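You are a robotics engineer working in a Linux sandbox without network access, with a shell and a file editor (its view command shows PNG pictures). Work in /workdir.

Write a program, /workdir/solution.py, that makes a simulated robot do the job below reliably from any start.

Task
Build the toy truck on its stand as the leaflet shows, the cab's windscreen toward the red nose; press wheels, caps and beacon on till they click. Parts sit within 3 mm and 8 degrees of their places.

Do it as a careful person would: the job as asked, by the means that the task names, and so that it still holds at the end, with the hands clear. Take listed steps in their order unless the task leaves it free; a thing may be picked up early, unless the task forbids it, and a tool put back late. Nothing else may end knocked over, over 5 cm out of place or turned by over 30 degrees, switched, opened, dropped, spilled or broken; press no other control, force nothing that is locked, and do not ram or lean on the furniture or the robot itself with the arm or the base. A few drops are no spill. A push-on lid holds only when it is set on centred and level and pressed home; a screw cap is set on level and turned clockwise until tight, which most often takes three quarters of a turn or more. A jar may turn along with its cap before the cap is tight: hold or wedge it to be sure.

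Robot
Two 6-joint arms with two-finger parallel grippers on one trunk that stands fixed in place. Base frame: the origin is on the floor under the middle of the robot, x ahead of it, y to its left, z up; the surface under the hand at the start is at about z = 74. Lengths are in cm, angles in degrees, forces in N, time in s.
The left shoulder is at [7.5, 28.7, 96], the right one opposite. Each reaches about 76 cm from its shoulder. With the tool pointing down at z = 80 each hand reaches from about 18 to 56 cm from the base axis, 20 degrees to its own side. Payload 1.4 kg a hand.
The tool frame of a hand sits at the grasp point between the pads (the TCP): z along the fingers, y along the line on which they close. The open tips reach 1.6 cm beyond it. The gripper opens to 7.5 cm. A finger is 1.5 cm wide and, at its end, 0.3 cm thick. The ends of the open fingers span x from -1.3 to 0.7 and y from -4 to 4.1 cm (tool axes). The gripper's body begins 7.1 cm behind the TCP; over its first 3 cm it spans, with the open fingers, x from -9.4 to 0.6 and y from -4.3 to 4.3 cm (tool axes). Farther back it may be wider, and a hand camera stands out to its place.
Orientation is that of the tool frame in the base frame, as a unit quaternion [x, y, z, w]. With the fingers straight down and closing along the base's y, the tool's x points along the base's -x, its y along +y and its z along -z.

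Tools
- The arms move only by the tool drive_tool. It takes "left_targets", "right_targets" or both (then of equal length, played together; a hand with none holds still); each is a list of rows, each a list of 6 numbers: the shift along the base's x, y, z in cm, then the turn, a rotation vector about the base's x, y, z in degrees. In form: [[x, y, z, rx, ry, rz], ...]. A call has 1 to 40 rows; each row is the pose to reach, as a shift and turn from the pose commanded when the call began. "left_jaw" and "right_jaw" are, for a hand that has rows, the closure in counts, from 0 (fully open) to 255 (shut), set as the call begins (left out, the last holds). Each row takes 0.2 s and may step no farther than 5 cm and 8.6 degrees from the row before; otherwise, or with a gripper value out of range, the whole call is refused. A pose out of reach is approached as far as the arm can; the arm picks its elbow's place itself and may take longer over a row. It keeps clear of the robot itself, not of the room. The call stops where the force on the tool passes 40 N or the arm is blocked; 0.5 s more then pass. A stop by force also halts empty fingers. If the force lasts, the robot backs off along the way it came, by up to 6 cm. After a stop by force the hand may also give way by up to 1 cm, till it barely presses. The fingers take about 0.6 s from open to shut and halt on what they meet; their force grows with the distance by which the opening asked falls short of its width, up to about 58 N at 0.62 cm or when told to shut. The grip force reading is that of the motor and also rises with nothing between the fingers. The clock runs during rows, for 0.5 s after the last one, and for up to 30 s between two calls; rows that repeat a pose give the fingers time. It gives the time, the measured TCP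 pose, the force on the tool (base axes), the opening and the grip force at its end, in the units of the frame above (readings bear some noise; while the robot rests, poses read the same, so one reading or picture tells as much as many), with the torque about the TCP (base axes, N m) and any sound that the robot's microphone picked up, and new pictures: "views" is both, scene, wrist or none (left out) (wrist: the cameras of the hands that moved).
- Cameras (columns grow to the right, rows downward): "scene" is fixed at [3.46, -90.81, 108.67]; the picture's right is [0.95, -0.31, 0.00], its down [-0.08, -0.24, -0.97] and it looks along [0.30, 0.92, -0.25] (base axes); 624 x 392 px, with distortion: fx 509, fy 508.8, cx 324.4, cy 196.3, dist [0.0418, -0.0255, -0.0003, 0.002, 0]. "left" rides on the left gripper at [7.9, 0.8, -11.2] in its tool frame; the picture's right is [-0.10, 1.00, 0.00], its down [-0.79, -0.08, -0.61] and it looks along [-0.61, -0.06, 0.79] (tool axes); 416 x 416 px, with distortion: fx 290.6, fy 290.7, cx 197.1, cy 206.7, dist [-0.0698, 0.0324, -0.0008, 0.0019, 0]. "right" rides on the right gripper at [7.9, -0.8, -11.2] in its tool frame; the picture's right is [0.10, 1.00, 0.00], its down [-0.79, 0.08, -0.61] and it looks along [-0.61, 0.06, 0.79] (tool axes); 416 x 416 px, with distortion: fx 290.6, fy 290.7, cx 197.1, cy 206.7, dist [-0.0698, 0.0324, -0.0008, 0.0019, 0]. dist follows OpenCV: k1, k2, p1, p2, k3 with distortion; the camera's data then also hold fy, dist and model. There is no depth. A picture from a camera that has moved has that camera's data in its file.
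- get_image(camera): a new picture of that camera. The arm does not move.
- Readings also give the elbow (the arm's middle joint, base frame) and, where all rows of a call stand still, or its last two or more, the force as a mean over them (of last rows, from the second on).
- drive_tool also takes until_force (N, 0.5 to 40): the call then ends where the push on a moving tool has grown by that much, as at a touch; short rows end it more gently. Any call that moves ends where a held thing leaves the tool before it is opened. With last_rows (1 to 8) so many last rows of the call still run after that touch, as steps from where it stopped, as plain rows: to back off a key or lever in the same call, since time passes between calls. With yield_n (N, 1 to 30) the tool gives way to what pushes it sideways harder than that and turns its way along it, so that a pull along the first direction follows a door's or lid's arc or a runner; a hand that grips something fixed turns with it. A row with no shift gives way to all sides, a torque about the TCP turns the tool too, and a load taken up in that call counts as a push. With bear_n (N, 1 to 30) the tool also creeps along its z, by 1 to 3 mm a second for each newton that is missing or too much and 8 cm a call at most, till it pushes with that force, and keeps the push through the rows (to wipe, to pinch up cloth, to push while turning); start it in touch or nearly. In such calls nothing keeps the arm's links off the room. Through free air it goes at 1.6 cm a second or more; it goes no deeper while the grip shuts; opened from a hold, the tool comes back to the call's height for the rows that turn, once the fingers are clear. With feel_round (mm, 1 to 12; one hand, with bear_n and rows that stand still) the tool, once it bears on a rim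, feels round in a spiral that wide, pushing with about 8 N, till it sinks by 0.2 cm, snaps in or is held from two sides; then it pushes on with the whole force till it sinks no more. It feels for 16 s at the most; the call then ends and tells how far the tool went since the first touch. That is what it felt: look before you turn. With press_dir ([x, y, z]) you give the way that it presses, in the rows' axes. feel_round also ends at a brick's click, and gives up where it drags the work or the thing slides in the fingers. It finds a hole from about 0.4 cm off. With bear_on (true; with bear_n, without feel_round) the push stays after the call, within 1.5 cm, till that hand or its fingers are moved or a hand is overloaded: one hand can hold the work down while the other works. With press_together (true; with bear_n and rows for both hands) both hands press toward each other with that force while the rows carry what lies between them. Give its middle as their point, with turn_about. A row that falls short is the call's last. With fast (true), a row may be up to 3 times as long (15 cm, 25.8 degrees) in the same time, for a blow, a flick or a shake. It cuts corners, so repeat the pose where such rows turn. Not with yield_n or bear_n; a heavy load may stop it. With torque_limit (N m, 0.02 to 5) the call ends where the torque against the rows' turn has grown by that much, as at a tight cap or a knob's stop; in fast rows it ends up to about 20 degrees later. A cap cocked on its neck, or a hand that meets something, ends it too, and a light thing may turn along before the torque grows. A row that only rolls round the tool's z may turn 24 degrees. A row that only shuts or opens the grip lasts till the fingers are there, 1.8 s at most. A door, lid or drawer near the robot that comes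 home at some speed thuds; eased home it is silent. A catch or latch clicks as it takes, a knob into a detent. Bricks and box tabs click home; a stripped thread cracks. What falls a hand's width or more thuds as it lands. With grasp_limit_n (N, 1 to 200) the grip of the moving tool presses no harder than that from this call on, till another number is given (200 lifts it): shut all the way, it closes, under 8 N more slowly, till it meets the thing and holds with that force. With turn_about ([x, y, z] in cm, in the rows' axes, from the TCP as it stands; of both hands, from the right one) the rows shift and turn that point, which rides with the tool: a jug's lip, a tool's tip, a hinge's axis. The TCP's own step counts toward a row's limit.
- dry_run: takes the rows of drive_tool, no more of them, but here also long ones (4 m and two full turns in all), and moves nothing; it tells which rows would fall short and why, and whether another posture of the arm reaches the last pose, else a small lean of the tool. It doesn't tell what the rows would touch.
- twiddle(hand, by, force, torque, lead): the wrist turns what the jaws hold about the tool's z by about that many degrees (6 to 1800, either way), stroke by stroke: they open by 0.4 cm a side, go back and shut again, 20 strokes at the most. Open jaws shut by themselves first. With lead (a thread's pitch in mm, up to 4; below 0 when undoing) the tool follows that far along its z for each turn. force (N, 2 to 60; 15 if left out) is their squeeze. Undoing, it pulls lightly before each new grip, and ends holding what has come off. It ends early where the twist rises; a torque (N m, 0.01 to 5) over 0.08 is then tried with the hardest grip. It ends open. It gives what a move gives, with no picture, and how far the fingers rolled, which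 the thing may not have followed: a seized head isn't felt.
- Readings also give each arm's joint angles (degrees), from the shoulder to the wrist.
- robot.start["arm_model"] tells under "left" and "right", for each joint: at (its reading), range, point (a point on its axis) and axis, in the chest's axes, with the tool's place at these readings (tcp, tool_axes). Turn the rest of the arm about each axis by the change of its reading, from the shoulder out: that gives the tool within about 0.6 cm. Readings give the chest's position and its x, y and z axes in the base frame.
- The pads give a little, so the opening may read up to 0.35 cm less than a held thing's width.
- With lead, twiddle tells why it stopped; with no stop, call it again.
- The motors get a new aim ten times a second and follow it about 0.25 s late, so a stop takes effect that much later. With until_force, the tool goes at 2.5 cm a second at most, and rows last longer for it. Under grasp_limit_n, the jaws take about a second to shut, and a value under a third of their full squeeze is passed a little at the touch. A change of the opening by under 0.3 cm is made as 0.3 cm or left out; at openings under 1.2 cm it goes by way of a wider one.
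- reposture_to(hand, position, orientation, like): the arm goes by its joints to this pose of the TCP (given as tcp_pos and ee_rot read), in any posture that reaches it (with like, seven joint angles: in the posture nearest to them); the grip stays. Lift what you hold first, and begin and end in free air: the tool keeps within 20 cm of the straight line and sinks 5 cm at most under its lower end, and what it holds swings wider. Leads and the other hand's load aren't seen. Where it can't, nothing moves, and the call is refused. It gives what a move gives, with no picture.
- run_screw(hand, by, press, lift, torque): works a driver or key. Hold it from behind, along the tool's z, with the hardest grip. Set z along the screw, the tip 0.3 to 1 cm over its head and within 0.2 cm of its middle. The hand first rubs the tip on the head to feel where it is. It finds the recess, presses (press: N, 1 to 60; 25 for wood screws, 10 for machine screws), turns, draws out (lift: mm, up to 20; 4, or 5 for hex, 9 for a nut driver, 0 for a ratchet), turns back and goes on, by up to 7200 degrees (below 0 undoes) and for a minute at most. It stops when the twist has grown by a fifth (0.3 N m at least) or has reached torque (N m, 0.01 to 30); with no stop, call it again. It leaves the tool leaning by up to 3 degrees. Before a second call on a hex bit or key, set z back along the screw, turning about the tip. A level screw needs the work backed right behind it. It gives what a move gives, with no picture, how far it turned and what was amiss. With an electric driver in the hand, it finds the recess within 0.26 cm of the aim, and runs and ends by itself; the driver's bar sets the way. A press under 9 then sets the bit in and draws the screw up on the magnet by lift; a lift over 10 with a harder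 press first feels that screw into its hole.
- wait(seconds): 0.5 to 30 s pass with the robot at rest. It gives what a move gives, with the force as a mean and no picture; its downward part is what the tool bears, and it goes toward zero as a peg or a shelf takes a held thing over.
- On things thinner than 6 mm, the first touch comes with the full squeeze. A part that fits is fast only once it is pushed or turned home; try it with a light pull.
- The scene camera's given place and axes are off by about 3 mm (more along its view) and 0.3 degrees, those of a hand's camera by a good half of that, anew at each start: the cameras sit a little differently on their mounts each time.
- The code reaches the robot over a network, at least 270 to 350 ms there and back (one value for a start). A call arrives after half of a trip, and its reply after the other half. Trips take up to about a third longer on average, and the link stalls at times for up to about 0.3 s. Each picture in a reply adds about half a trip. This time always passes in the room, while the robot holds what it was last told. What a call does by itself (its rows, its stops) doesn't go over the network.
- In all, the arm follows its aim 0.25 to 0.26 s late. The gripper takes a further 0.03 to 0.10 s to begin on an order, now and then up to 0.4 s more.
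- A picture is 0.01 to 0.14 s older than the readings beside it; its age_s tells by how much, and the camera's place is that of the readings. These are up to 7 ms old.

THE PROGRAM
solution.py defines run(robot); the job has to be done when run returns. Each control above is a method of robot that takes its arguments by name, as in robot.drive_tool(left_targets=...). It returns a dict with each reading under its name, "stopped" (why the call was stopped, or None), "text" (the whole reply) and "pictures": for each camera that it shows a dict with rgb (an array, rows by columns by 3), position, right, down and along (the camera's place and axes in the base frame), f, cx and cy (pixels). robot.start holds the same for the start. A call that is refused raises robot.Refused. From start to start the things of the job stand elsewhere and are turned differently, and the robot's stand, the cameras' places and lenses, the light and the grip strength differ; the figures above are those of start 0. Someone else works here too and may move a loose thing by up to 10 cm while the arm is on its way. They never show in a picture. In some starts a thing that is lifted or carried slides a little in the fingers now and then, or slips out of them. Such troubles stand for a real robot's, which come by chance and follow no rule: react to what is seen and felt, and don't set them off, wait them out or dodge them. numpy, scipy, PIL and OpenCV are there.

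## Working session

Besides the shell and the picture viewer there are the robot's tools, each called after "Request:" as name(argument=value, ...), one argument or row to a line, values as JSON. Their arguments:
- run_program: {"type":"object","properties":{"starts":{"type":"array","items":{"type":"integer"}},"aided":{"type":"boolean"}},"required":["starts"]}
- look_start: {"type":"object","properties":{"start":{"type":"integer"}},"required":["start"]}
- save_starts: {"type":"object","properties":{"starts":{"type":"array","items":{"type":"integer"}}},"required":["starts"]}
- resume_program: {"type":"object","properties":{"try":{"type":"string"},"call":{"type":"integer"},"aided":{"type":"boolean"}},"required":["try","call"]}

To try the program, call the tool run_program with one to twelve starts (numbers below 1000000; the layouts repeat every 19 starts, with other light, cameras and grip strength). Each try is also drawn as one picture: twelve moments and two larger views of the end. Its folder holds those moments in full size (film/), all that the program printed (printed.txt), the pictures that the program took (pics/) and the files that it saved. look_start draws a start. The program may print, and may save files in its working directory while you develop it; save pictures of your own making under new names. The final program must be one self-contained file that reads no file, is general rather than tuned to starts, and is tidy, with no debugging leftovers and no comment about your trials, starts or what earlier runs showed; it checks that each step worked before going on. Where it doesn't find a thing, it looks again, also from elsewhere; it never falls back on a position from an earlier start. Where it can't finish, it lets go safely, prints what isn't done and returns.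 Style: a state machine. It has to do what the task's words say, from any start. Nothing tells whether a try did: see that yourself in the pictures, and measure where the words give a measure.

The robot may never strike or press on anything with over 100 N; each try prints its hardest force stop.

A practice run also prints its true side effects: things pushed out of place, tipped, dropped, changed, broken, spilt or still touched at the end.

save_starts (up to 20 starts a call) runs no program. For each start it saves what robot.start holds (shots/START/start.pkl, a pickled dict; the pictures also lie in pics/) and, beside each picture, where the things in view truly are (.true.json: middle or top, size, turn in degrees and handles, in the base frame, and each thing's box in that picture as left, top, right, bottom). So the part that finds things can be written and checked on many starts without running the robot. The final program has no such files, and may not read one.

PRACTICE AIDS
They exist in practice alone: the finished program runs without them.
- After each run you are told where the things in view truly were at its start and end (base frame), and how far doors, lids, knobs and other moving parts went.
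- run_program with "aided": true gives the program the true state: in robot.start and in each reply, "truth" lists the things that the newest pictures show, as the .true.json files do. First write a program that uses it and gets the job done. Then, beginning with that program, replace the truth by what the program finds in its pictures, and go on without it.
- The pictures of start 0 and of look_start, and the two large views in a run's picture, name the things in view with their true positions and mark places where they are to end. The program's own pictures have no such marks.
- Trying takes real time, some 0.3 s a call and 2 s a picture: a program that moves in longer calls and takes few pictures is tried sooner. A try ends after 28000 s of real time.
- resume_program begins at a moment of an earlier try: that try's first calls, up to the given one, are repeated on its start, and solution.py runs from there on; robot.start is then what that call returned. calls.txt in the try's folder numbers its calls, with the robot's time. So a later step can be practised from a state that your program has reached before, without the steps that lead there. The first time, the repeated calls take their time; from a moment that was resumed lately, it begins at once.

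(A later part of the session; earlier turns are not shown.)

```bash
cd /workdir && cat src/j_plan.py
```

```text
# ---------------------------------------------------------------- choosing grasps

class Grasps:
    """The ways to take one kind of part, as poses of the tool in the part's frame.

    A pinch is the axis that the fingers close on, the part's width along it, the middle and half size
    of the face or line that the fingers can touch, the spots on it to aim at, and a cost.
    """

    def __init__(self, kind, pinches):
        self.shape, self.fitting = kind.shape, {}
        rows = []
        for axis, width, middle, half, aims, cost in pinches:
            grid = np.stack(np.meshgrid(*(np.linspace(-h, h, 1 + int(12 * h)) for h in half)), axis=-1).reshape(-1, 3)
            for sense, angle in product((1,) if kind.spun else (1, -1), np.arange(0, 360, 5) * DEG):
                rotation = axes_from(sense * axis, turn(axis, angle) @ np.roll(axis, 1))
                for aim, bite in product(aims, (-0.2, 0.1, 0.35, 0.65, 1.0, 1.5)):
                    offset = np.array([-0.04 - 0.15 * bite, 0, 1.6 - bite]) - aim @ rotation
                    x, _, z = (grid @ rotation + offset).T
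                    held = (x < 0.43) & (z < 1.45) & (x > -0.45 - 0.76 * (1.6 - z))
                    cover = np.hypot(np.ptp(x[held]), np.ptp(z[held])) if held.any() else 0
                    if cover > 0.4 and (bite > 0.3 or not kind.spun or abs(rotation[2, 2]) > 0.5):
                        rows.append((pose(middle - rotation @ offset, rotation), width,
                                     cost + 0.8 * ramp(cover, 1.3, 0.4) + 0.3 * ramp(bite, 1.0, -0.2)))
        self.frames, self.widths, self.costs = (np.array(column) for column in zip(*rows))

    def fits(self, index, side):
        """Whether the hand itself keeps clear of the part in this grasp."""
        if (index, side) not in self.fitting:
            points = apply(inverse(self.frames[index]), self.shape.cloud)
            hand = hand_shape(side, round(self.widths[index] + 0.4, 1))
            self.fitting[index, side] = hand.distance(points).min() > 0.1
        return self.fitting[index, side]


MIDDLE = np.zeros(3)
SIGHT = unit([-7.9, 0, 11.2])
PINCHES = {
    MOTOR: [(EX, 6.3, MIDDLE, (0, 0.9, 0.7), [MIDDLE], 0), (EZ, 1.86, 0.5 * EX, (0.9, 1.1, 0), [MIDDLE], 0),
            (EY, 2.2, 0.9 * EX, (1.4, 0, 0.9), [MIDDLE], 0)],
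    WHEEL: [(EY, 4.2, MIDDLE, (0, 0, 0.6), [MIDDLE, 0.35 * EZ], 0)],
    SPACER: [(EY, 1.3, MIDDLE, (0, 0, 1.15), [0.45 * EZ, -0.45 * EZ], 0)],
    CAP: [(EY, 1.3, MIDDLE, (0, 0, 0.7), [MIDDLE], 0)],
    BEACON: [(EY, 1.6, MIDDLE, (0, 0, 0.75), [MIDDLE], 0)],
    DECK: [(EY, 5.6, np.array([along, 0, -0.2]), (2, 0, 0.2), [MIDDLE], 0.15 * abs(along)) for along in (0, -4, 4)],
    BATTERY: [(EX, 4.6, MIDDLE, (0, 1.3, 0.8), [0.2 * EZ], 0), (EY, 2.6, MIDDLE, (2, 0, 0.8), [0.2 * EZ], 0)],
    CAB: [(EX, 4.0, MIDDLE, (0, 2, 1.8), [0.3 * EZ], 0), (EY, 4.6, MIDDLE, (1.8, 0, 1.8), [0.3 * EZ], 0)],
}


@lru_cache(maxsize=None)
def grasps_of(kind):
    return Grasps(kind, PINCHES[kind])


@lru_cache(maxsize=200)
def hand_points(side, opening):
    """A few points at the hand's extremes, and more that cover it."""
    shape = hand_shape(side, opening)
    cloud = shape.cloud[shape.cloud[:, 2] > -14]
    cells = np.round(cloud / np.where(cloud[:, 2:] > -1.5, 0.45, 1.6))
    leans = np.array([[np.sin(angle), across, np.cos(angle)] for angle in (-1.1, -0.3, 0.3, 1.1) for across in (-0.2, 0.2)])
    extremes = shape.corners[np.unique((shape.corners @ leans.T).argmax(axis=0))]
    return extremes, cloud[np.unique(cells, axis=0, return_index=True)[1]]


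def lookalikes(kind, frame, spins=24):
    """The poses in which a part takes up the same room; the first has a round part's y axis level."""
    if not kind.spun:
        return [frame @ pose(rotation=turn(EZ, angle * DEG)) for angle in range(0, 360, kind.period)]
    level = np.arctan2(frame[2, 1], frame[2, 0])
    flips = [np.eye(3), turn(EY, np.pi)] if kind.period == 180 else [np.eye(3)]
    return [frame @ pose(rotation=turn(EZ, level + 2 * np.pi * k / spins) @ flip) for flip in flips for k in range(spins)]


class Stand:
    """What each grasp costs one hand at each of some places of a part.

    A place has poses that are alike, and offsets along which the hand comes and goes. The costs
    are first guessed from the relief and put right, when one is wanted, by an exact check.
    """

    def __init__(self, room, relief, kind, places, gape, usable):
        self.room, self.grasps, self.gape = room, grasps_of(kind), gape
        self.offsets = [offsets for _, offsets in places]
        self.frames = np.array([frame for frames, _ in places for frame in frames])
        self.bounds = np.cumsum([0] + [len(frames) for frames, _ in places])
        self.costs = np.full((len(self.frames), len(self.grasps.frames)), np.inf, np.float32)
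        self.checked = set()
        downward = self.frames[:, 2, :3] @ self.grasps.frames[:, :3, 2].T < -0.45
        for width in np.unique(self.grasps.widths):
            rows, columns = np.nonzero(downward & (self.grasps.widths == width) & usable)
            tools = self.frames[rows] @ self.grasps.frames[columns]
            extremes, cover = hand_points(room.side, self.opening(width))
            keep = self.clearance(relief, tools, extremes) > 0.1
            rows, columns, tools = rows[keep], columns[keep], tools[keep]
            free = joint_room(room.scene.belief.joints_for(room.hand, tools))
            keep = free > 3 * DEG
            rows, columns, tools, free = rows[keep], columns[keep], tools[keep], free[keep]
            gaps = self.clearance(relief, tools, cover)
            self.costs[rows, columns] = (np.where(gaps > 0.1, 1.2 * ramp(gaps, 0.55, 0.1), np.inf) + ramp(free, 16 * DEG, 3 * DEG)
                                         + 1.5 * (1 + tools[:, 2, 2]) + 2 * np.abs(tools[:, 2, 1]) + self.grasps.costs[columns] / 2)
        self.best = np.minimum.reduceat(self.costs, self.bounds[:-1], axis=0)

    @staticmethod
    def clearance(relief, tools, points):
        return relief.above(points @ tools[:, :3, :3].transpose(0, 2, 1) + tools[:, None, :3, 3]).min(axis=1, initial=9)

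    def opening(self, width):
        return round(min(width + self.gape, OPEN), 1)

    def row(self, place, grasp):
        return self.bounds[place] + self.costs[self.bounds[place]:self.bounds[place + 1], grasp].argmin()

    def frame(self, place, grasp):
        return self.frames[self.row(place, grasp)]

    def confirm(self, place, grasp):
        """Checks the best pose for this place and grasp, and tells whether its cost stands."""
        row = self.row(place, grasp)
        if (row, grasp) in self.checked:
            return True
        self.checked.add((row, grasp))
        if not self.grasps.fits(grasp, self.room.side):
            self.costs[:, grasp] = self.best[:, grasp] = np.inf
            return False
        tool, gap, belief = self.frames[row] @ self.grasps.frames[grasp], np.inf, self.room.scene.belief
        for offset in self.offsets[place]:
            solve = belief.joints_near if offset is self.offsets[place][-1] else belief.joints_for
            joints = solve(self.room.hand, shifted(tool, offset))
            if joint_room(joints) < 2 * DEG or not self.room.arm_fits(joints):
                gap = -1
            if gap > 0:
                opening = self.opening(self.grasps.widths[grasp])
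                gap = min(gap, self.room.hand_gap(belief.tool_at(self.room.hand, joints), opening))
        extra = 0.6 * ramp(gap, 0.3, 0.05) if gap > 0.05 else np.inf
        self.costs[row, grasp] += extra
        self.best[place, grasp] = self.costs[self.bounds[place]:self.bounds[place + 1], grasp].min()
        return extra < 0.15


class Move:
    """One carry of a part by one hand: to a seat, or else to a rest on the mat."""

    def __init__(self, start, end, place, grasp, cost):
        self.hand, self.cost, self.place = start.room.hand, cost, place
        self.source, self.target = start.frame(0, grasp), end.frame(place, grasp)
        self.grasp, self.width = start.grasps.frames[grasp], start.grasps.widths[grasp]
        self.opening, self.seat, self.lean = start.opening(self.width), None, 0.0


class Planner:
    """Finds how to bring a part to one of its seats, by way of a rest on the mat if need be."""

    LIFT = [np.zeros(3), 1.5 * EZ, 3.5 * EZ]
    REGRASP = 1.5

    def __init__(self, scene, thing, seats, failures=0):
        self.scene, self.thing, self.kind = scene, thing, thing.kind
        self.rooms = [Room(scene, hand, [thing], alone=True) for hand in SIDES]
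        self.relief = Relief(self.rooms[0])
        self.ends = [(seat, lean) for seat in seats for lean in seat.leans]
        self.goals = self.stands([(lookalikes(self.kind, seat.pose(seat.short, lean)), seat.way_in())
                                  for seat, lean in self.ends], 0.5)
        chance = np.random.default_rng(failures)
        for goal in self.goals:
            rises = goal.frames[:, 2, :3] @ (goal.grasps.frames[:, :3, :3] @ -SIGHT).T
            goal.costs += 7 * ramp(np.arcsin(rises.clip(-1, 1)), 42 * DEG, 12 * DEG)
            goal.costs += np.repeat([abs(lean) / (5 * DEG) for _, lean in self.ends], np.diff(goal.bounds))[:, None]
            goal.costs += min(0.3 * failures, 1.5) * chance.random((len(goal.costs), 1), np.float32)
            goal.costs += min(0.3 * failures, 1.5) * chance.random(goal.costs.shape[1], np.float32)
            goal.best = np.minimum.reduceat(goal.costs, goal.bounds[:-1], axis=0)

    def stands(self, places, gape, usable=True):
        return [Stand(room, self.relief, self.kind, places, gape, usable) for room in self.rooms]

    def spots(self):
        """Free places on the mat, well apart from one another."""
        mat = self.scene.frame(self.scene.mat)
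        x, y = np.meshgrid(np.arange(MAT_BOX[0] + 4, MAT_BOX[1] - 3.9, 1.5), np.arange(MAT_BOX[2] + 4, MAT_BOX[3] - 3.9, 1.5))
        points = apply(mat, np.c_[x.ravel(), y.ravel(), np.zeros(x.size)])
        taken = self.rooms[0].cloud[(self.rooms[0].cloud[:, 2] > MAT_LEVEL + 0.3) & (self.rooms[0].cloud[:, 2] < MAT_LEVEL + 12)]
        covered = np.r_[taken, apply(mat, MAT_CELLS[self.scene.cover > 0.45])]
        free = np.minimum(*(cKDTree(some[:, :2]).query(points[:, :2])[0] + more for some, more in ((taken, 0), (covered, 0.7))))
        free[self.relief.above(points) < -0.3] = 0
        spots = []
        while len(spots) < 8 and free.max() > self.kind.shape.radius + 1:
            spots.append(points[free.argmax()])
            free[np.linalg.norm(points - spots[-1], axis=1) < 7] = 0
        return spots

    def rests(self):
        """Poses in which the part may be let go on the mat, each with the pose that it settles in."""
        result = []
        for spot in self.spots():
            for rest, height, yaws in self.kind.rests[:3]:
                leans = (0, -15, 15) if self.kind is MOTOR and abs(rest[2, 2]) < 0.5 else (0,)
                for yaw in yaws:
                    spins = 2 if len(yaws) > 1 else 24
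                    settled = lookalikes(self.kind, pose(spot + height * EZ, turn(EZ, yaw) @ rest), spins)
                    for lean in leans:
                        rotation = turn(EZ, yaw) @ rest @ turn(EX, lean * DEG)
                        clear = 0.08 - (self.kind.shape.corners @ rotation[2]).min()
                        result.append((lookalikes(self.kind, pose(spot + clear * EZ, rotation), spins), settled, abs(lean) / 50))
        return result

    @staticmethod
    def cheapest(starts, ends, onward=0.0, limit=400):
        """The best move from a start to an end that is clear of everything, or None."""
        for _ in range(limit):
            totals = np.array([start.best + end.best + np.reshape(onward, (-1, 1)) for start, end in zip(starts, ends)])
            arm, place, grasp = np.unravel_index(totals.argmin(), totals.shape)
            if not np.isfinite(totals[arm, place, grasp]):
                return None
            if starts[arm].confirm(0, grasp) and ends[arm].confirm(place, grasp):
                return Move(starts[arm], ends[arm], place, grasp, totals[arm, place, grasp])
        return None

    def plan(self):
        """The next move for the part, or None."""
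        here = [(lookalikes(self.kind, self.scene.frame(self.thing)), self.LIFT)]
        for gape, depth in ((1.2, 1), (0.6, 1), (0.8, 2)):
            starts = self.stands(here, gape)
            direct = self.cheapest(starts, self.goals)
            if direct:
                direct.seat, direct.lean = self.ends[direct.place]
            moves = [direct] if direct and direct.cost < 3 else [direct, self.by_rests(starts, depth)]
            if any(moves):
                return min(filter(None, moves), key=lambda move: move.cost)
        return None

    def by_rests(self, starts, depth):
        """The first move of the best way to a seat over this many rests, or None."""
        rests = self.rests()
        takes = np.isfinite([start.best[0] for start in starts]).any(axis=0)
        gives = np.isfinite([goal.best.min(axis=0) for goal in self.goals]).any(axis=0)
        if not rests or not takes.any() or not gives.any():
            return None
        downs = self.stands([(frames, self.LIFT) for frames, _, _ in rests], 0.8, takes | (depth > 1))
        ups = self.stands([(frames, self.LIFT) for _, frames, _ in rests], 1.2, gives | (depth > 1))
        here = self.scene.frame(self.thing)[:3, 3]
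        toll = self.REGRASP + np.array([cost + 0.01 * np.linalg.norm(frames[0][:3, 3] - here) for frames, _, cost in rests])
        for _ in range(300):
            ends, onward, stages = self.goals, np.zeros(len(self.ends)), []
            for _ in range(depth):
                totals = np.array([up.best + (end.best + onward[:, None]).min(axis=0) for up, end in zip(ups, ends)])
                stages.append((ends, onward, totals))
                ends, onward = downs, toll + totals.min(axis=(0, 2))
            move = self.cheapest(starts, downs, onward)
            if move is None or self.goes_on(move.place, ups, stages):
                return move
        return None

    @staticmethod
    def goes_on(place, ups, stages):
        """Checks the best moves that would follow from a rest."""
        for ends, onward, totals in reversed(stages):
            arm, grasp = np.unravel_index(totals[:, place].argmin(), totals[:, place].shape)
            source, place = place, (ends[arm].best[:, grasp] + onward).argmin()
            if not (ends[arm].confirm(place, grasp) and ups[arm].confirm(source, grasp)):
                return False
        return True


class Seat:
    """The place of a part on the thing in another seat. The part goes in along -z of its base.

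    These are distances from home: it meets the mouth at stroke, is pushed toward each of the stages, and rests
    at short when it is let go.
    """

    WAYS = {CHASSIS: (0, (), 0), MOTOR: (0.6, (0.12, -0.08), 0), WHEEL: (0.92, (0.35, -0.15), 0.2),
            SPACER: (3.5, (3.0, 2.55), 2.7), DECK: (1.2, (0.6, 0.15), 0.15), CAP: (0.8, (0.25, 0.08), 0.2),
            BATTERY: (0.5, (0.0,), 0), CAB: (0.5, (0.0,), 0), BEACON: (0.8, (0.25, 0.08), 0.2)}

    def __init__(self, scene, kind, base, frame):
        self.scene, self.kind, self.base, self.frame = scene, kind, base, frame
        self.stroke, self.stages, self.short = self.WAYS[kind]
        self.push_fit, self.lift = kind in HOLLOW, 2.6 if kind is WHEEL else 1.5
        self.leans = np.array([0, -5, 5, -9, 9, -13, 13] if kind is MOTOR else [0]) * DEG
        self.thing, self.done, self.clicked, self.presses = None, False, False, 0

    @property
    def inward(self):
        return -self.scene.frame(self.base.thing)[:3, 2]

    def pose(self, short=0.0, lean=0.0):
        """The part's pose this far short of home; a motor may lean in its cradle, on one long edge."""
        frame = self.scene.frame(self.base.thing) @ self.frame @ pose(rotation=turn(EX, lean))
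        return shifted(frame, -(short + 0.85 * abs(lean)) * self.inward)

    def way_in(self):
        mouth = -(self.stroke - self.short + 1.0) * self.inward
        return [np.zeros(3), mouth, mouth + self.lift * EZ]

    def left(self, frame):
        """How far a part at this pose is short of home."""
        return (self.pose()[:3, 3] - frame[:3, 3]) @ self.inward

    def holds(self, frame):
        """Whether a part at this pose is in the seat, if not yet pressed home."""
        home = self.pose()
        aside = np.linalg.norm(np.cross(frame[:3, 3] - home[:3, 3], self.inward))
        if self.kind.spun:
            tilt = np.arcsin(min(np.linalg.norm(np.cross(frame[:3, 2], home[:3, 2])), 1))
        else:
            tilt = min(np.linalg.norm(twist_between(alike, home)[3:]) for alike in lookalikes(self.kind, frame))
        loose = self.push_fit and not self.clicked
        return (aside < (0.4 if loose else 0.27) and self.left(frame) < (0.65 if loose else 0.22)
                and tilt < (15 if loose else 9 if self.kind.spun else 5) * DEG)


def leaflet_steps(scene):
    """The seats on the truck, step by step as the leaflet has them."""
    stand = Seat(scene, CHASSIS, None, None)
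    stand.thing = scene.chassis
    motors = [Seat(scene, MOTOR, stand, pose((4.15 * sx, 2.65 * sy, 1.1), axes_from(-sx * sy * EZ, sy * EY)))
              for sx, sy in CORNERS]
    wheels = [Seat(scene, WHEEL, motor, pose((AXLE_X, 0, 2.11))) for motor in motors]
    spacers = [Seat(scene, SPACER, stand, pose((POST_X * sx, POST_Y * sy, 1.15))) for sx, sy in CORNERS]
    deck = Seat(scene, DECK, stand, pose((0, 0, 2.7)))
    caps = [Seat(scene, CAP, stand, pose((POST_X * sx, POST_Y * sy, 3.4))) for sx, sy in CORNERS]
    battery = Seat(scene, BATTERY, deck, pose((-3.6, 0, 0.8)))
    cab = Seat(scene, CAB, deck, pose((4.6, 0, 1.8)))
    beacon = Seat(scene, BEACON, cab, pose((0, 0, 2.55)))
    return [motors, wheels, spacers, [deck], caps, [battery], [cab], [beacon]]


FINGERTIPS = np.array([-0.04, 0, 1.6])


def squeezing_poses(seat):
    """Poses of the tool, with costs, from which its fingers press a wheel and its motor together."""
    motor = seat.scene.frame(seat.base.thing)
    for sense, lean, roll in product((1, -1), np.arange(-60, 61, 5) * DEG, np.arange(-16, 17, 2) * DEG):
        rotation = turn(motor[:3, 0], roll) @ axes_from(sense * motor[:3, 2], -EZ) @ turn(EY, lean)
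        tips = apply(motor, (AXLE_X, 0, 1.1)) + (0.3 - 0.4 * abs(lean)) * rotation[:, 2]
        yield pose(tips - rotation @ FINGERTIPS, rotation), abs(lean) + abs(roll) / (5 * DEG)


def pressing_poses(seat):
    """Poses of the tool, with costs, in which its shut fingertips rest on top of a part."""
    top = apply(seat.pose(seat.short), (0, 0, seat.kind.shape.half[2]))
    for yaw, lean, roll in product(np.arange(0, 360, 15) * DEG, np.arange(-40, 41, 10) * DEG, np.arange(-30, 31, 10) * DEG):
        rotation = turn(EZ, yaw) @ turn(EX, roll) @ turn(EY, lean) @ DOWN
        corner = FINGERTIPS - np.array([0.6, 0.27, 0]) * np.clip(8 * rotation[2], -1, 1)
        yield pose(top - rotation @ corner, rotation), 0.5 * np.hypot(lean, roll) + 0.1 * np.hypot(*(rotation @ (WRIST_TO_TCP + 5 * EZ))[:2])


def best_pose(scene, poses, opening, without, working):
    """The hand and the pose, out of these, that are clear of everything and cost least."""
    tools, costs = (np.array(column) for column in zip(*poses))
    ranked = []
    for hand in SIDES:
        room = Room(scene, hand, without, alone=True)
        free = np.minimum(*(joint_room(scene.belief.joints_for(hand, tools + pose(up * EZ) - np.eye(4))) for up in (0, 2)))
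        totals = costs + ramp(free, 16 * DEG, 0) + 0.3 * (hand != working)
        ranked += [(totals[index], room, tools[index]) for index in np.flatnonzero(free > 1.5 * DEG)]
    best = np.inf, None, None
    for total, room, tool in sorted(ranked, key=lambda item: item[0]):
        if total < best[0] and room.arm_fits(scene.belief.joints_for(room.hand, tool)):
            gap = min(room.hand_gap(shifted(tool, up * EZ), opening) for up in (0, 1.5, 3))
            if gap > 0.03 and total + ramp(gap, 0.4, 0) < best[0]:
                best = total + ramp(gap, 0.4, 0), room.hand, tool
    if not best[1]:
        raise Setback('no room to press the part home')
    return best[1:]
```

```bash
cd /workdir && cat src/i_hand.py src/h_room.py
```

```text
# ---------------------------------------------------------------- moving a hand

class Setback(Exception):
    """A step did not work; the job looks again and tries anew."""


def steps_between(start, end, shift, angle):
    """Even steps from one pose to another, none longer than this."""
    change = twist_between(start, end)
    count = int(np.ceil(max(np.linalg.norm(change[:3]) / shift, np.linalg.norm(change[3:]) / angle, 1e-6)))
    return [twisted(start, change * (k + 1) / count) for k in range(count)]


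class Hand:
    """Moves one arm by the corrected kinematics, and takes its pictures into the scene."""

    LAG = np.r_[[0.35] * 3, [1.2 * DEG] * 3]
    FRICTION = np.array([0.04, 0.3, 0.28, 0.28, 0.1, 0.15]) * DEG
    STIFFNESS = np.array([7, 7.5, 6, 0.25, 0.22, 0.18]) / DEG

    def __init__(self, robot, scene, name):
        self.robot, self.scene, self.name, self.side = robot, scene, name, SIDES[name]
        self.command = read_pose(robot.start, name)
        self.reading, self.view = robot.start, None
        self.load, self.lead, self.clicks = None, np.zeros(6), 0

    def __repr__(self):
        return self.name

    @property
    def joints(self):
        return self.scene.belief.joints[self.name]

    @property
    def tool(self):
        return self.scene.frame(self.name)

    @property
    def opening(self):
        return self.scene.openings[self.name]

    @property
    def grip(self):
        """The held thing's pose in the tool frame."""
        return self.scene.belief.values[self.load]

    def joints_for(self, tools):
        return self.scene.belief.joints_for(self.name, tools)

    def play(self, aims, look=False, opening=None, rest=1, touching=False, **options):
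        """Plays poses of the tool, as the motors read them, as rows. Tells whether all were reached."""
        aims = [step for start, end in zip([self.command, *aims], aims) for step in steps_between(start, end, 4.6, 8 * DEG)]
        while True:
            rows = []
            while aims and len(rows) < 36 - rest and (not rows or np.linalg.norm(rows[-1][3:]) < 150):
                aim = aims.pop(0)
                rows.append(twist_between(self.command, aim) / [1, 1, 1, DEG, DEG, DEG])
            rows = [row.round(3).tolist() for row in rows + rows[-1:] * (0 if aims else rest)]
            arguments = {self.name + '_targets': rows, 'views': 'wrist' if look and not aims else 'none', **options}
            if opening is not None:
                arguments[self.name + '_jaw'] = int(np.clip(round(255 * (1 - opening / 7.6)), 0, 255))
            try:
                self.take(self.robot.drive_tool(**arguments))
            except self.robot.Refused as refusal:
                raise Setback('a move was refused (%s)' % refusal) from refusal
            reached = not self.reading['stopped'] and 'out of reach' not in self.reading['text']
            read = read_pose(self.reading, self.name)
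            lag = twist_between(read, aim) * reached
            self.command = twisted(read, lag if touching else np.clip(lag, -self.LAG, self.LAG))
            if not reached or not aims:
                return reached

    def drive(self, path, *arguments, **options):
        """Goes along a path of joint readings."""
        return self.play(arm_chain(self.side, np.array(path))[2], *arguments, **options)

    def take_slack(self, direction):
        """Sets the lead that the joints need against their friction while the tool goes this way."""
        tool = self.tool
        change = self.joints_for(tool) - self.joints_for(shifted(tool, -0.7 * direction))
        self.lead = np.clip(np.nan_to_num(change) / 2, -self.FRICTION, self.FRICTION)

    def approach(self, tool, direction, run=0.7, sway=0.0, **options):
        """Comes to a pose with a run-up, so that friction holds each joint back as it did the last time."""
        run_up = sway * unit(np.cross(tool[:3, 3] - SHOULDER * [1, self.side, 1], EZ)) - run * direction
        while run > 0.1 and joint_room(self.joints_for(shifted(tool, run_up))) < 0:
            run, run_up = 0.7 * run, 0.7 * run_up
        path = self.reachable([shifted(tool, share * run_up) for share in (0.6, 0.3, 0)])
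        path = np.concatenate([self.line(shifted(tool, run_up)), path])
        if not self.drive(path + self.lead, touching=True, **options):
            raise Setback('the %s hand was held up' % self.name)
        self.lead = np.clip(self.lead + 0.8 * (path[-1] - self.joints), -2 * DEG, 2 * DEG)

    def advance(self, tool, step=0.3, **options):
        """Goes on in the way of the last approach; what it meets is pushed only by the give of the joints."""
        return self.drive(self.line(tool, step) + self.lead, touching=True, **options)

    def give(self, joints, point, force):
        """How far the joints give when the hand pushes with this force (N) at a point in the tool frame."""
        points, axes, tool = arm_chain(self.side, joints)
        return np.cross(axes, apply(tool, point) - points) @ force / 100 / self.STIFFNESS

    def push(self, tool, point, force):
        """Holds a pose while the force builds up, and then lets the force go again."""
        joints = self.reachable([tool])[0]
        shares = np.r_[np.linspace(0, 1, 9), 1, 1, np.linspace(1, 0, 6)][:, None]
        self.drive(joints + self.lead + shares * self.give(joints, point, force), touching=True)

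    def take(self, reading):
        self.reading = reading
        self.clicks += any(sound in str(reading.get('heard')) for sound in ('snap', 'click'))
        self.scene.read(reading)
        if self.name in reading['pictures']:
            self.view = self.scene.observe(self.name, reading['pictures'][self.name])

    def look(self):
        self.view = self.scene.observe(self.name, self.robot.get_image(camera=self.name)['pictures'][self.name])
        return self.view

    def sees(self, thing):
        """Whether the last picture showed the thing where it is believed to be."""
        return thing in self.view.fits and self.view.fits[thing].taken

    def jaws(self, opening, look=False):
        self.play([self.command], look, opening, rest=2, touching=True)

    def park(self):
        if np.abs(self.joints - REST_JOINTS).max() > 3 * DEG:
            self.travel(REST_JOINTS)

    def set_down(self):
        """Lowers the held thing onto what lies under it, and lets go."""
        height = Relief(self.room()).above(apply(self.scene.frame(self.load), self.load.shape.cloud)).min()
        self.advance(shifted(self.tool, -height * EZ), 0.7)
        self.scene.belief.hand_over(self.load, None)
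        self.load = None
        self.jaws(min(self.opening + 0.8, OPEN))
        self.rise()

    def room(self, without=()):
        return Room(self.scene, self.name, without)

    def route(self, joints, opening=None, room=None):
        load = (self.load.shape, self.grip) if self.load else None
        return (room or self.room()).route(self.joints, joints, max(self.opening, opening or 0), load)

    def hover(self, tool, **options):
        """Goes to, or nearly to, a pose in free air."""
        joints = self.scene.belief.joints_near(self.name, tool)
        if joint_room(joints) < -2 * DEG:
            raise Setback('the %s hand cannot reach that far' % self.name)
        self.travel(joints, **options)

    def travel(self, joints, look=False, opening=None, path=None):
        """Goes to these joint readings by a clear way."""
        path = self.route(joints, opening) if path is None else path
        if path is None:
            raise Setback('no clear way for the %s hand' % self.name)
        path = np.r_[[self.joints], path]
        if not self.drive(path[1:], look, opening, rest=2 if look else 0):
            if 'left the tool' in str(self.reading['stopped']):
                self.jaws(0)
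                raise Setback('the %s slipped out of the fingers' % self.load)
            passed = np.linalg.norm(path - self.joints, axis=1).argmin()
            self.drive(path[max(passed - 1, 0)::-1][:4])
            raise Setback('the %s hand was held up on its way' % self.name)

    def reachable(self, tools):
        path = self.joints_for(np.array(tools))
        if joint_room(path).min() < -2 * DEG:
            raise Setback('the %s hand cannot reach that far' % self.name)
        return path

    def line(self, tool, step=1.5):
        """Joint readings along the straight way to a tool pose, as far as it is within reach."""
        tools = steps_between(self.tool, tool, step, 5 * DEG)
        path = self.joints_for(np.array(tools))
        return np.r_[[self.joints], path[joint_room(path) > -2 * DEG]][-len(tools):]

    def rise(self, height=3.5, **options):
        """Lifts the hand straight up, as far as it reaches."""
        tools = [shifted(self.tool, up * EZ) for up in np.arange(0.35, height + 0.1, 0.7)]
        path = np.r_[self.joints_for(np.array(tools[:2])), [self.scene.belief.joints_near(self.name, tool) for tool in tools[2:]]]
        return self.drive([self.joints, *path[joint_room(path) > -2 * DEG]], **options)

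    def viewpoints(self, target, distance, steepness=None, azimuth=None, aside=21 * DEG):
        """Joint readings from which the camera sees a point from about this distance, the best first.

        The sight is wished to fall this steeply and to run along this azimuth.
        """
        mount = self.scene.belief.values[self.name, 'camera']
        sight = np.array([-np.sin(aside), 0, np.cos(aside)])
        yaws, tilts, rolls = (grid.ravel() * DEG for grid in np.meshgrid(np.arange(-180, 180, 15), np.arange(-40, 51, 10),
                                                                        (-25, 0, 25)))
        rotations = axis_turns(2, yaws) @ axis_turns(0, rolls) @ axis_turns(1, -tilts) @ DOWN
        sights = rotations @ sight
        tools = np.tile(np.eye(4), (len(rotations), 1, 1))
        tools[:, :3, :3], tools[:, :3, 3] = rotations, target - distance * sights - rotations @ mount[:3, 3]
        joints = self.joints_for(tools)
        costs = 0.25 * np.linalg.norm(joints - self.joints, axis=1) + 0.3 * np.abs(rolls)
        if steepness is not None:
            costs += 2 * np.abs(np.arcsin(-sights[:, 2]) - steepness)
        if azimuth is not None:
            costs += np.abs((np.arctan2(sights[:, 1], sights[:, 0]) - azimuth + np.pi) % (2 * np.pi) - np.pi)
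        fine = joint_room(joints) > 4 * DEG
        return [(joints[index], tools[index]) for index in np.argsort(costs) if fine[index]]

    def look_at(self, target, distance, steepness=None, azimuth=None, margin=1.4):
        """Takes the camera to a place from which it sees a point, and gives the view, or None."""
        room, tried = self.room(), 0
        load = (self.load.shape, self.grip) if self.load else None
        for reach in (distance, distance + 4, distance + 9):
            for joints, tool in self.viewpoints(target, reach, steepness, azimuth):
                if room.in_view(tool, target) and room.arm_fits(joints) and room.hand_gap(tool, self.opening, load) > margin:
                    path, tried = self.route(joints, room=room), tried + 1
                    if path is not None:
                        self.travel(joints, look=True, path=path)
                        return self.view
                    if tried > 5:
                        return None
        return None

# ---------------------------------------------------------------- keeping clear

OPEN = 7.5
CRUISE = MAT_LEVEL + 5.5
HIGH_JOINTS = np.array([0, 0, 95, 75, 90, 0]) * DEG
REST_JOINTS = np.array([-35, -5, 98, 77, 90, 0]) * DEG
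DECK_RESTS = Shape([box(-7, 7, -2, 2, -1.4, -0.45, 'any')], step=0.5)


def arm_balls(side, joints):
    """Balls (x, y, z, radius) that cover an arm from its shoulder to its fingertips."""
    points, _, tool = arm_chain(side, joints)
    knee = points[2] + (points[3] - points[2]) * 0.2
    stretches = [(points[1], points[2], 5.0, 6), (knee, points[3], 5.0, 6), (points[3], points[4], 4.0, 3)]
    balls = [np.c_[np.linspace(a, b, count), np.full(count, radius)] for a, b, radius, count in stretches]
    hand = np.array([[-4.4, 0, -13, 3.5], [-4.4, 0, -8, 5], [-6.5, 3.5, -6.5, 3.3], [-6.5, -3.5, -6.5, 3.3],
                     [-1.5, 3.5, -6, 3.3], [-1.5, -3.5, -6, 3.3], [-1.2, 2, -1.5, 3], [-1.2, -2, -1.5, 3],
                     [3, 0, -13, 2], [8.5, 0, -12.3, 2.8]])
    return np.concatenate(balls + [np.c_[apply(tool, hand[:, :3]), hand[:, 3]]])


def ball_gap(some, others):
    return (np.linalg.norm(some[:, None, :3] - others[:, :3], axis=2) - some[:, 3:] - others[:, 3]).min()


class Room:
    """What one hand must keep clear of, as things now lie; alone, with the other arm taken to be at rest."""

    FAR = 1.5

    def __init__(self, scene, hand, without=(), alone=False):
        self.scene, self.hand, self.side = scene, hand, SIDES[hand]
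        self.items = [(PLATFORM, np.eye(4))]
        self.walls = list(self.items)
        for thing in scene.things:
            if thing not in without and scene.holder(thing) != hand:
                self.items.append((thing.shape, scene.frame(thing)))
        if scene.mat:
            self.items.append((DECK_RESTS, scene.frame(scene.mat) @ ON_RESTS))
        if scene.leaflet:
            self.walls.append((LEAFLET.shape, scene.frame(scene.leaflet)))
        elif scene.chassis:
            self.walls += [(LEAFLET.shape, scene.frame(scene.chassis) @ pose((x, 13, -3))) for x in (-8, 8)]
            self.items += self.walls[1:]
        self.backs = [inverse(frame) for _, frame in self.items]
        self.middles = np.array([apply(frame, shape.middle) for shape, frame in self.items])
        self.radii = np.array([shape.radius for shape, _ in self.items])
        self.cloud = np.concatenate([apply(frame, shape.cloud) for shape, frame in self.items])
        other = 'left' if hand == 'right' else 'right'
        self.other_arm = arm_balls(-self.side, REST_JOINTS if alone else scene.belief.joints[other])
        self.apart = min(5.5, ball_gap(arm_balls(self.side, scene.belief.joints[hand]), self.other_arm) - 0.3)

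    def gap(self, shape, frame, floor=True):
        """The distance, up to FAR, between a shape at this pose and all things, the table among them."""
        points = apply(frame, shape.cloud)
        gap = min(self.FAR, points[:, 2].min() - TABLE_LEVEL) if floor else self.FAR
        near = np.linalg.norm(self.middles - apply(frame, shape.middle), axis=1) < self.radii + shape.radius + gap
        for index in np.flatnonzero(near):
            other = self.items[index][0]
            local = other.near(apply(self.backs[index], points), gap)
            if len(local):
                gap = min(gap, other.distance(local).min())
            if gap < 0:
                return gap
        local = shape.near(apply(inverse(frame), self.cloud), gap)
        return min(gap, shape.distance(local).min()) if len(local) else gap

    def arm_fits(self, joints, spare=1.5):
        """Whether the arm's links are clear of the table, the leaflet, the robot and the other arm."""
        balls = arm_balls(self.side, joints)
        links = balls[6:15]
        if (links[:, 2] - links[:, 3]).min() < MAT_LEVEL + 3:
            return False
        if any((shape.distance(apply(inverse(frame), links[:, :3])) < links[:, 3]).any() for shape, frame in self.walls):
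            return False
        mount = [[*(SHOULDER * [1, self.side, 1] + up * EZ), 6.5] for up in (-8, -4, 0, 3)]
        return (ball_gap(balls, self.other_arm) > self.apart + spare
                and ball_gap(balls[15:], np.r_[mount, balls[:5]]) > 0.25 + spare / 2)

    def in_view(self, tool, point):
        """Whether neither the robot nor the leaflet stands between the hand's camera and a point."""
        eye = apply(tool, self.scene.mounts[self.hand][:3, 3])
        return not any(shape.hides(apply(inverse(frame), eye), apply(inverse(frame), [point]), 0.7, 3)[0]
                       for shape, frame in self.walls)

    def hand_gap(self, tool, opening, load=None):
        """The least distance of the hand, and of a load (shape, pose in the tool), from all things."""
        gap = self.gap(hand_shape(self.side, round(opening, 1)), tool)
        return min(gap, self.gap(load[0], tool @ load[1])) if load and gap > 0 else gap

    def lowest(self, tool, opening, load):
        points = apply(tool, hand_shape(self.side, round(opening, 1)).corners)
        return min(points[:, 2].min(), apply(tool @ load[1], load[0].corners)[:, 2].min() if load else np.inf)

    def route(self, start, end, opening, load=None, margin=1.0):
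        """Joint readings that lead from start to end clear of everything, or None.

        Far from both ends the way runs higher than any part that may lie unseen on the mat.
        """
        belief = self.scene.belief
        ends = belief.tool_at(self.hand, np.array([start, end]))
        slack = np.array([min(self.hand_gap(tool, opening, load), margin) - 0.2 for tool in ends])
        lows = np.array([self.lowest(tool, opening, load) for tool in ends])

        def clear(a, b):
            path = between(self.side, a, b, 1.5, 5 * DEG)
            tools = belief.tool_at(self.hand, path)
            for index in np.argsort(np.arange(len(path)) % 4):
                away = tools[index, :3, 3] - ends[:, :3, 3]
                needed = min(margin, *(slack + 0.15 * (np.linalg.norm(away, axis=1) - 3.5).clip(0)))
                height = min(CRUISE - 1, *(lows - 0.7 + 0.6 * np.linalg.norm(away[:, :2], axis=1)))
                if (self.lowest(tools[index], opening, load) < height or not self.arm_fits(path[index], 0)
                        or self.hand_gap(tools[index], opening, load) < needed):
                    return False
            return True

        def raised(joints, level):
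            """A stop straight above these joint readings, with the hand's lowest point at a level."""
            tool = belief.tool_at(self.hand, joints)
            height = level - self.lowest(tool, opening, load)
            stop = belief.joints_near(self.hand, shifted(tool, height * EZ))
            return stop if height > 0.1 and joint_room(stop) > 0 else joints

        def arch(low, high, via=None):
            """Stops over both ends, and between them so that the way does not sag."""
            levels = np.maximum(lows, CRUISE) + [low, high]
            first, last = raised(start, levels[0]), raised(end, levels[1])
            shares = (0.25, 0.5, 0.75) if np.linalg.norm(last - first) > 30 * DEG else ()
            middle = [raised(first + share * (last - first), np.interp(share, [0, 1], levels)) for share in shares]
            return [first, *(middle if via is None else [via]), last]

        def detours():
            yield []
            for low, high in ((0, 0), (3, 0), (0, 3), (3, 3), (7, 3), (3, 7), (7, 7), (12, 12)):
                yield arch(low, high)
            for height in (3, 8, 14):
                yield arch(height, height, HIGH_JOINTS)
            chance = np.random.default_rng(0)
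            for _ in range(25):
                via = (start + end) / 2 + chance.normal(size=6) * [0.4, 0.3, 0.4, 0.4, 0.4, 0.6] - [0, 0.3, 0, 0, 0, 0]
                if joint_room(via) > 0:
                    yield arch(4, 4, via)

        for detour in detours():
            legs = [(a, b) for a, b in zip([start] + detour, detour + [end]) if a is not b]
            if all(clear(a, b) for a, b in legs):
                path = np.concatenate([[start]] + [between(self.side, a, b, 4.0, 7.5 * DEG) for a, b in legs])
                return eased(self.side, path)
        return None


class Relief:
    """The height of everything in a room over a grid on the floor."""

    CELL, CORNER, SIZE = 0.2, np.array([0.0, -75.0]), np.array([475, 750])

    def __init__(self, room):
        self.heights = np.full(self.SIZE, TABLE_LEVEL, np.float32)
        for shape, frame in room.items:
            for solid in shape.solids:
                corners = apply(frame, solid.corners)
                low, high = self.cells(corners.min(axis=0) - 0.3), self.cells(corners.max(axis=0) + 0.3) + 1
                window = slice(low[0], high[0]), slice(low[1], high[1])
                x, y = self.CORNER[:, None, None] + self.CELL * np.mgrid[window]
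                self.heights[window] = np.maximum(self.heights[window], solid.top(frame, x, y, 0.05))

    def cells(self, points):
        return np.clip((points[..., :2] - self.CORNER) / self.CELL + 0.5, 0, self.SIZE - 1).astype(int)

    def above(self, points):
        """How high each point is over what lies under it."""
        cells = self.cells(points)
        return points[..., 2] - self.heights[cells[..., 0], cells[..., 1]]


def eased(side, path):
    """The steps of a path after its first point, made shorter near its end and held at its sharp turns."""
    points = arm_chain(side, path)[2][:, :3, 3]
    steps, result = np.diff(points, axis=0), []
    for index, step in enumerate(steps):
        if index and min(np.linalg.norm(steps[index - 1:index + 1], axis=1)) > 0.7 and angle_between(steps[index - 1], step) > 45 * DEG:
            result.append(path[index])
        near = np.linalg.norm(points[index + 1] - points[-1]) < 3
        result += list(between(side, path[index], path[index + 1], 1.5, 4 * DEG)) if near else [path[index + 1]]
    return np.array(result)


def between(side, start, end, shift, angle):
    """Even steps of the joints from start to end, in none of which the tool goes farther than this."""
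    tools = arm_chain(side, np.linspace(start, end, 9))[2]
    shifts = np.linalg.norm(np.diff(tools[:, :3, 3], axis=0), axis=1)
    angles = np.arccos(np.clip(((tools[1:, :3, :3] * tools[:-1, :3, :3]).sum(axis=(1, 2)) - 1) / 2, -1, 1))
    count = int(np.ceil(8 * max(shifts.max() / shift, angles.max() / angle, 1e-6)))
    return np.linspace(start, end, count + 1)[1:]
```

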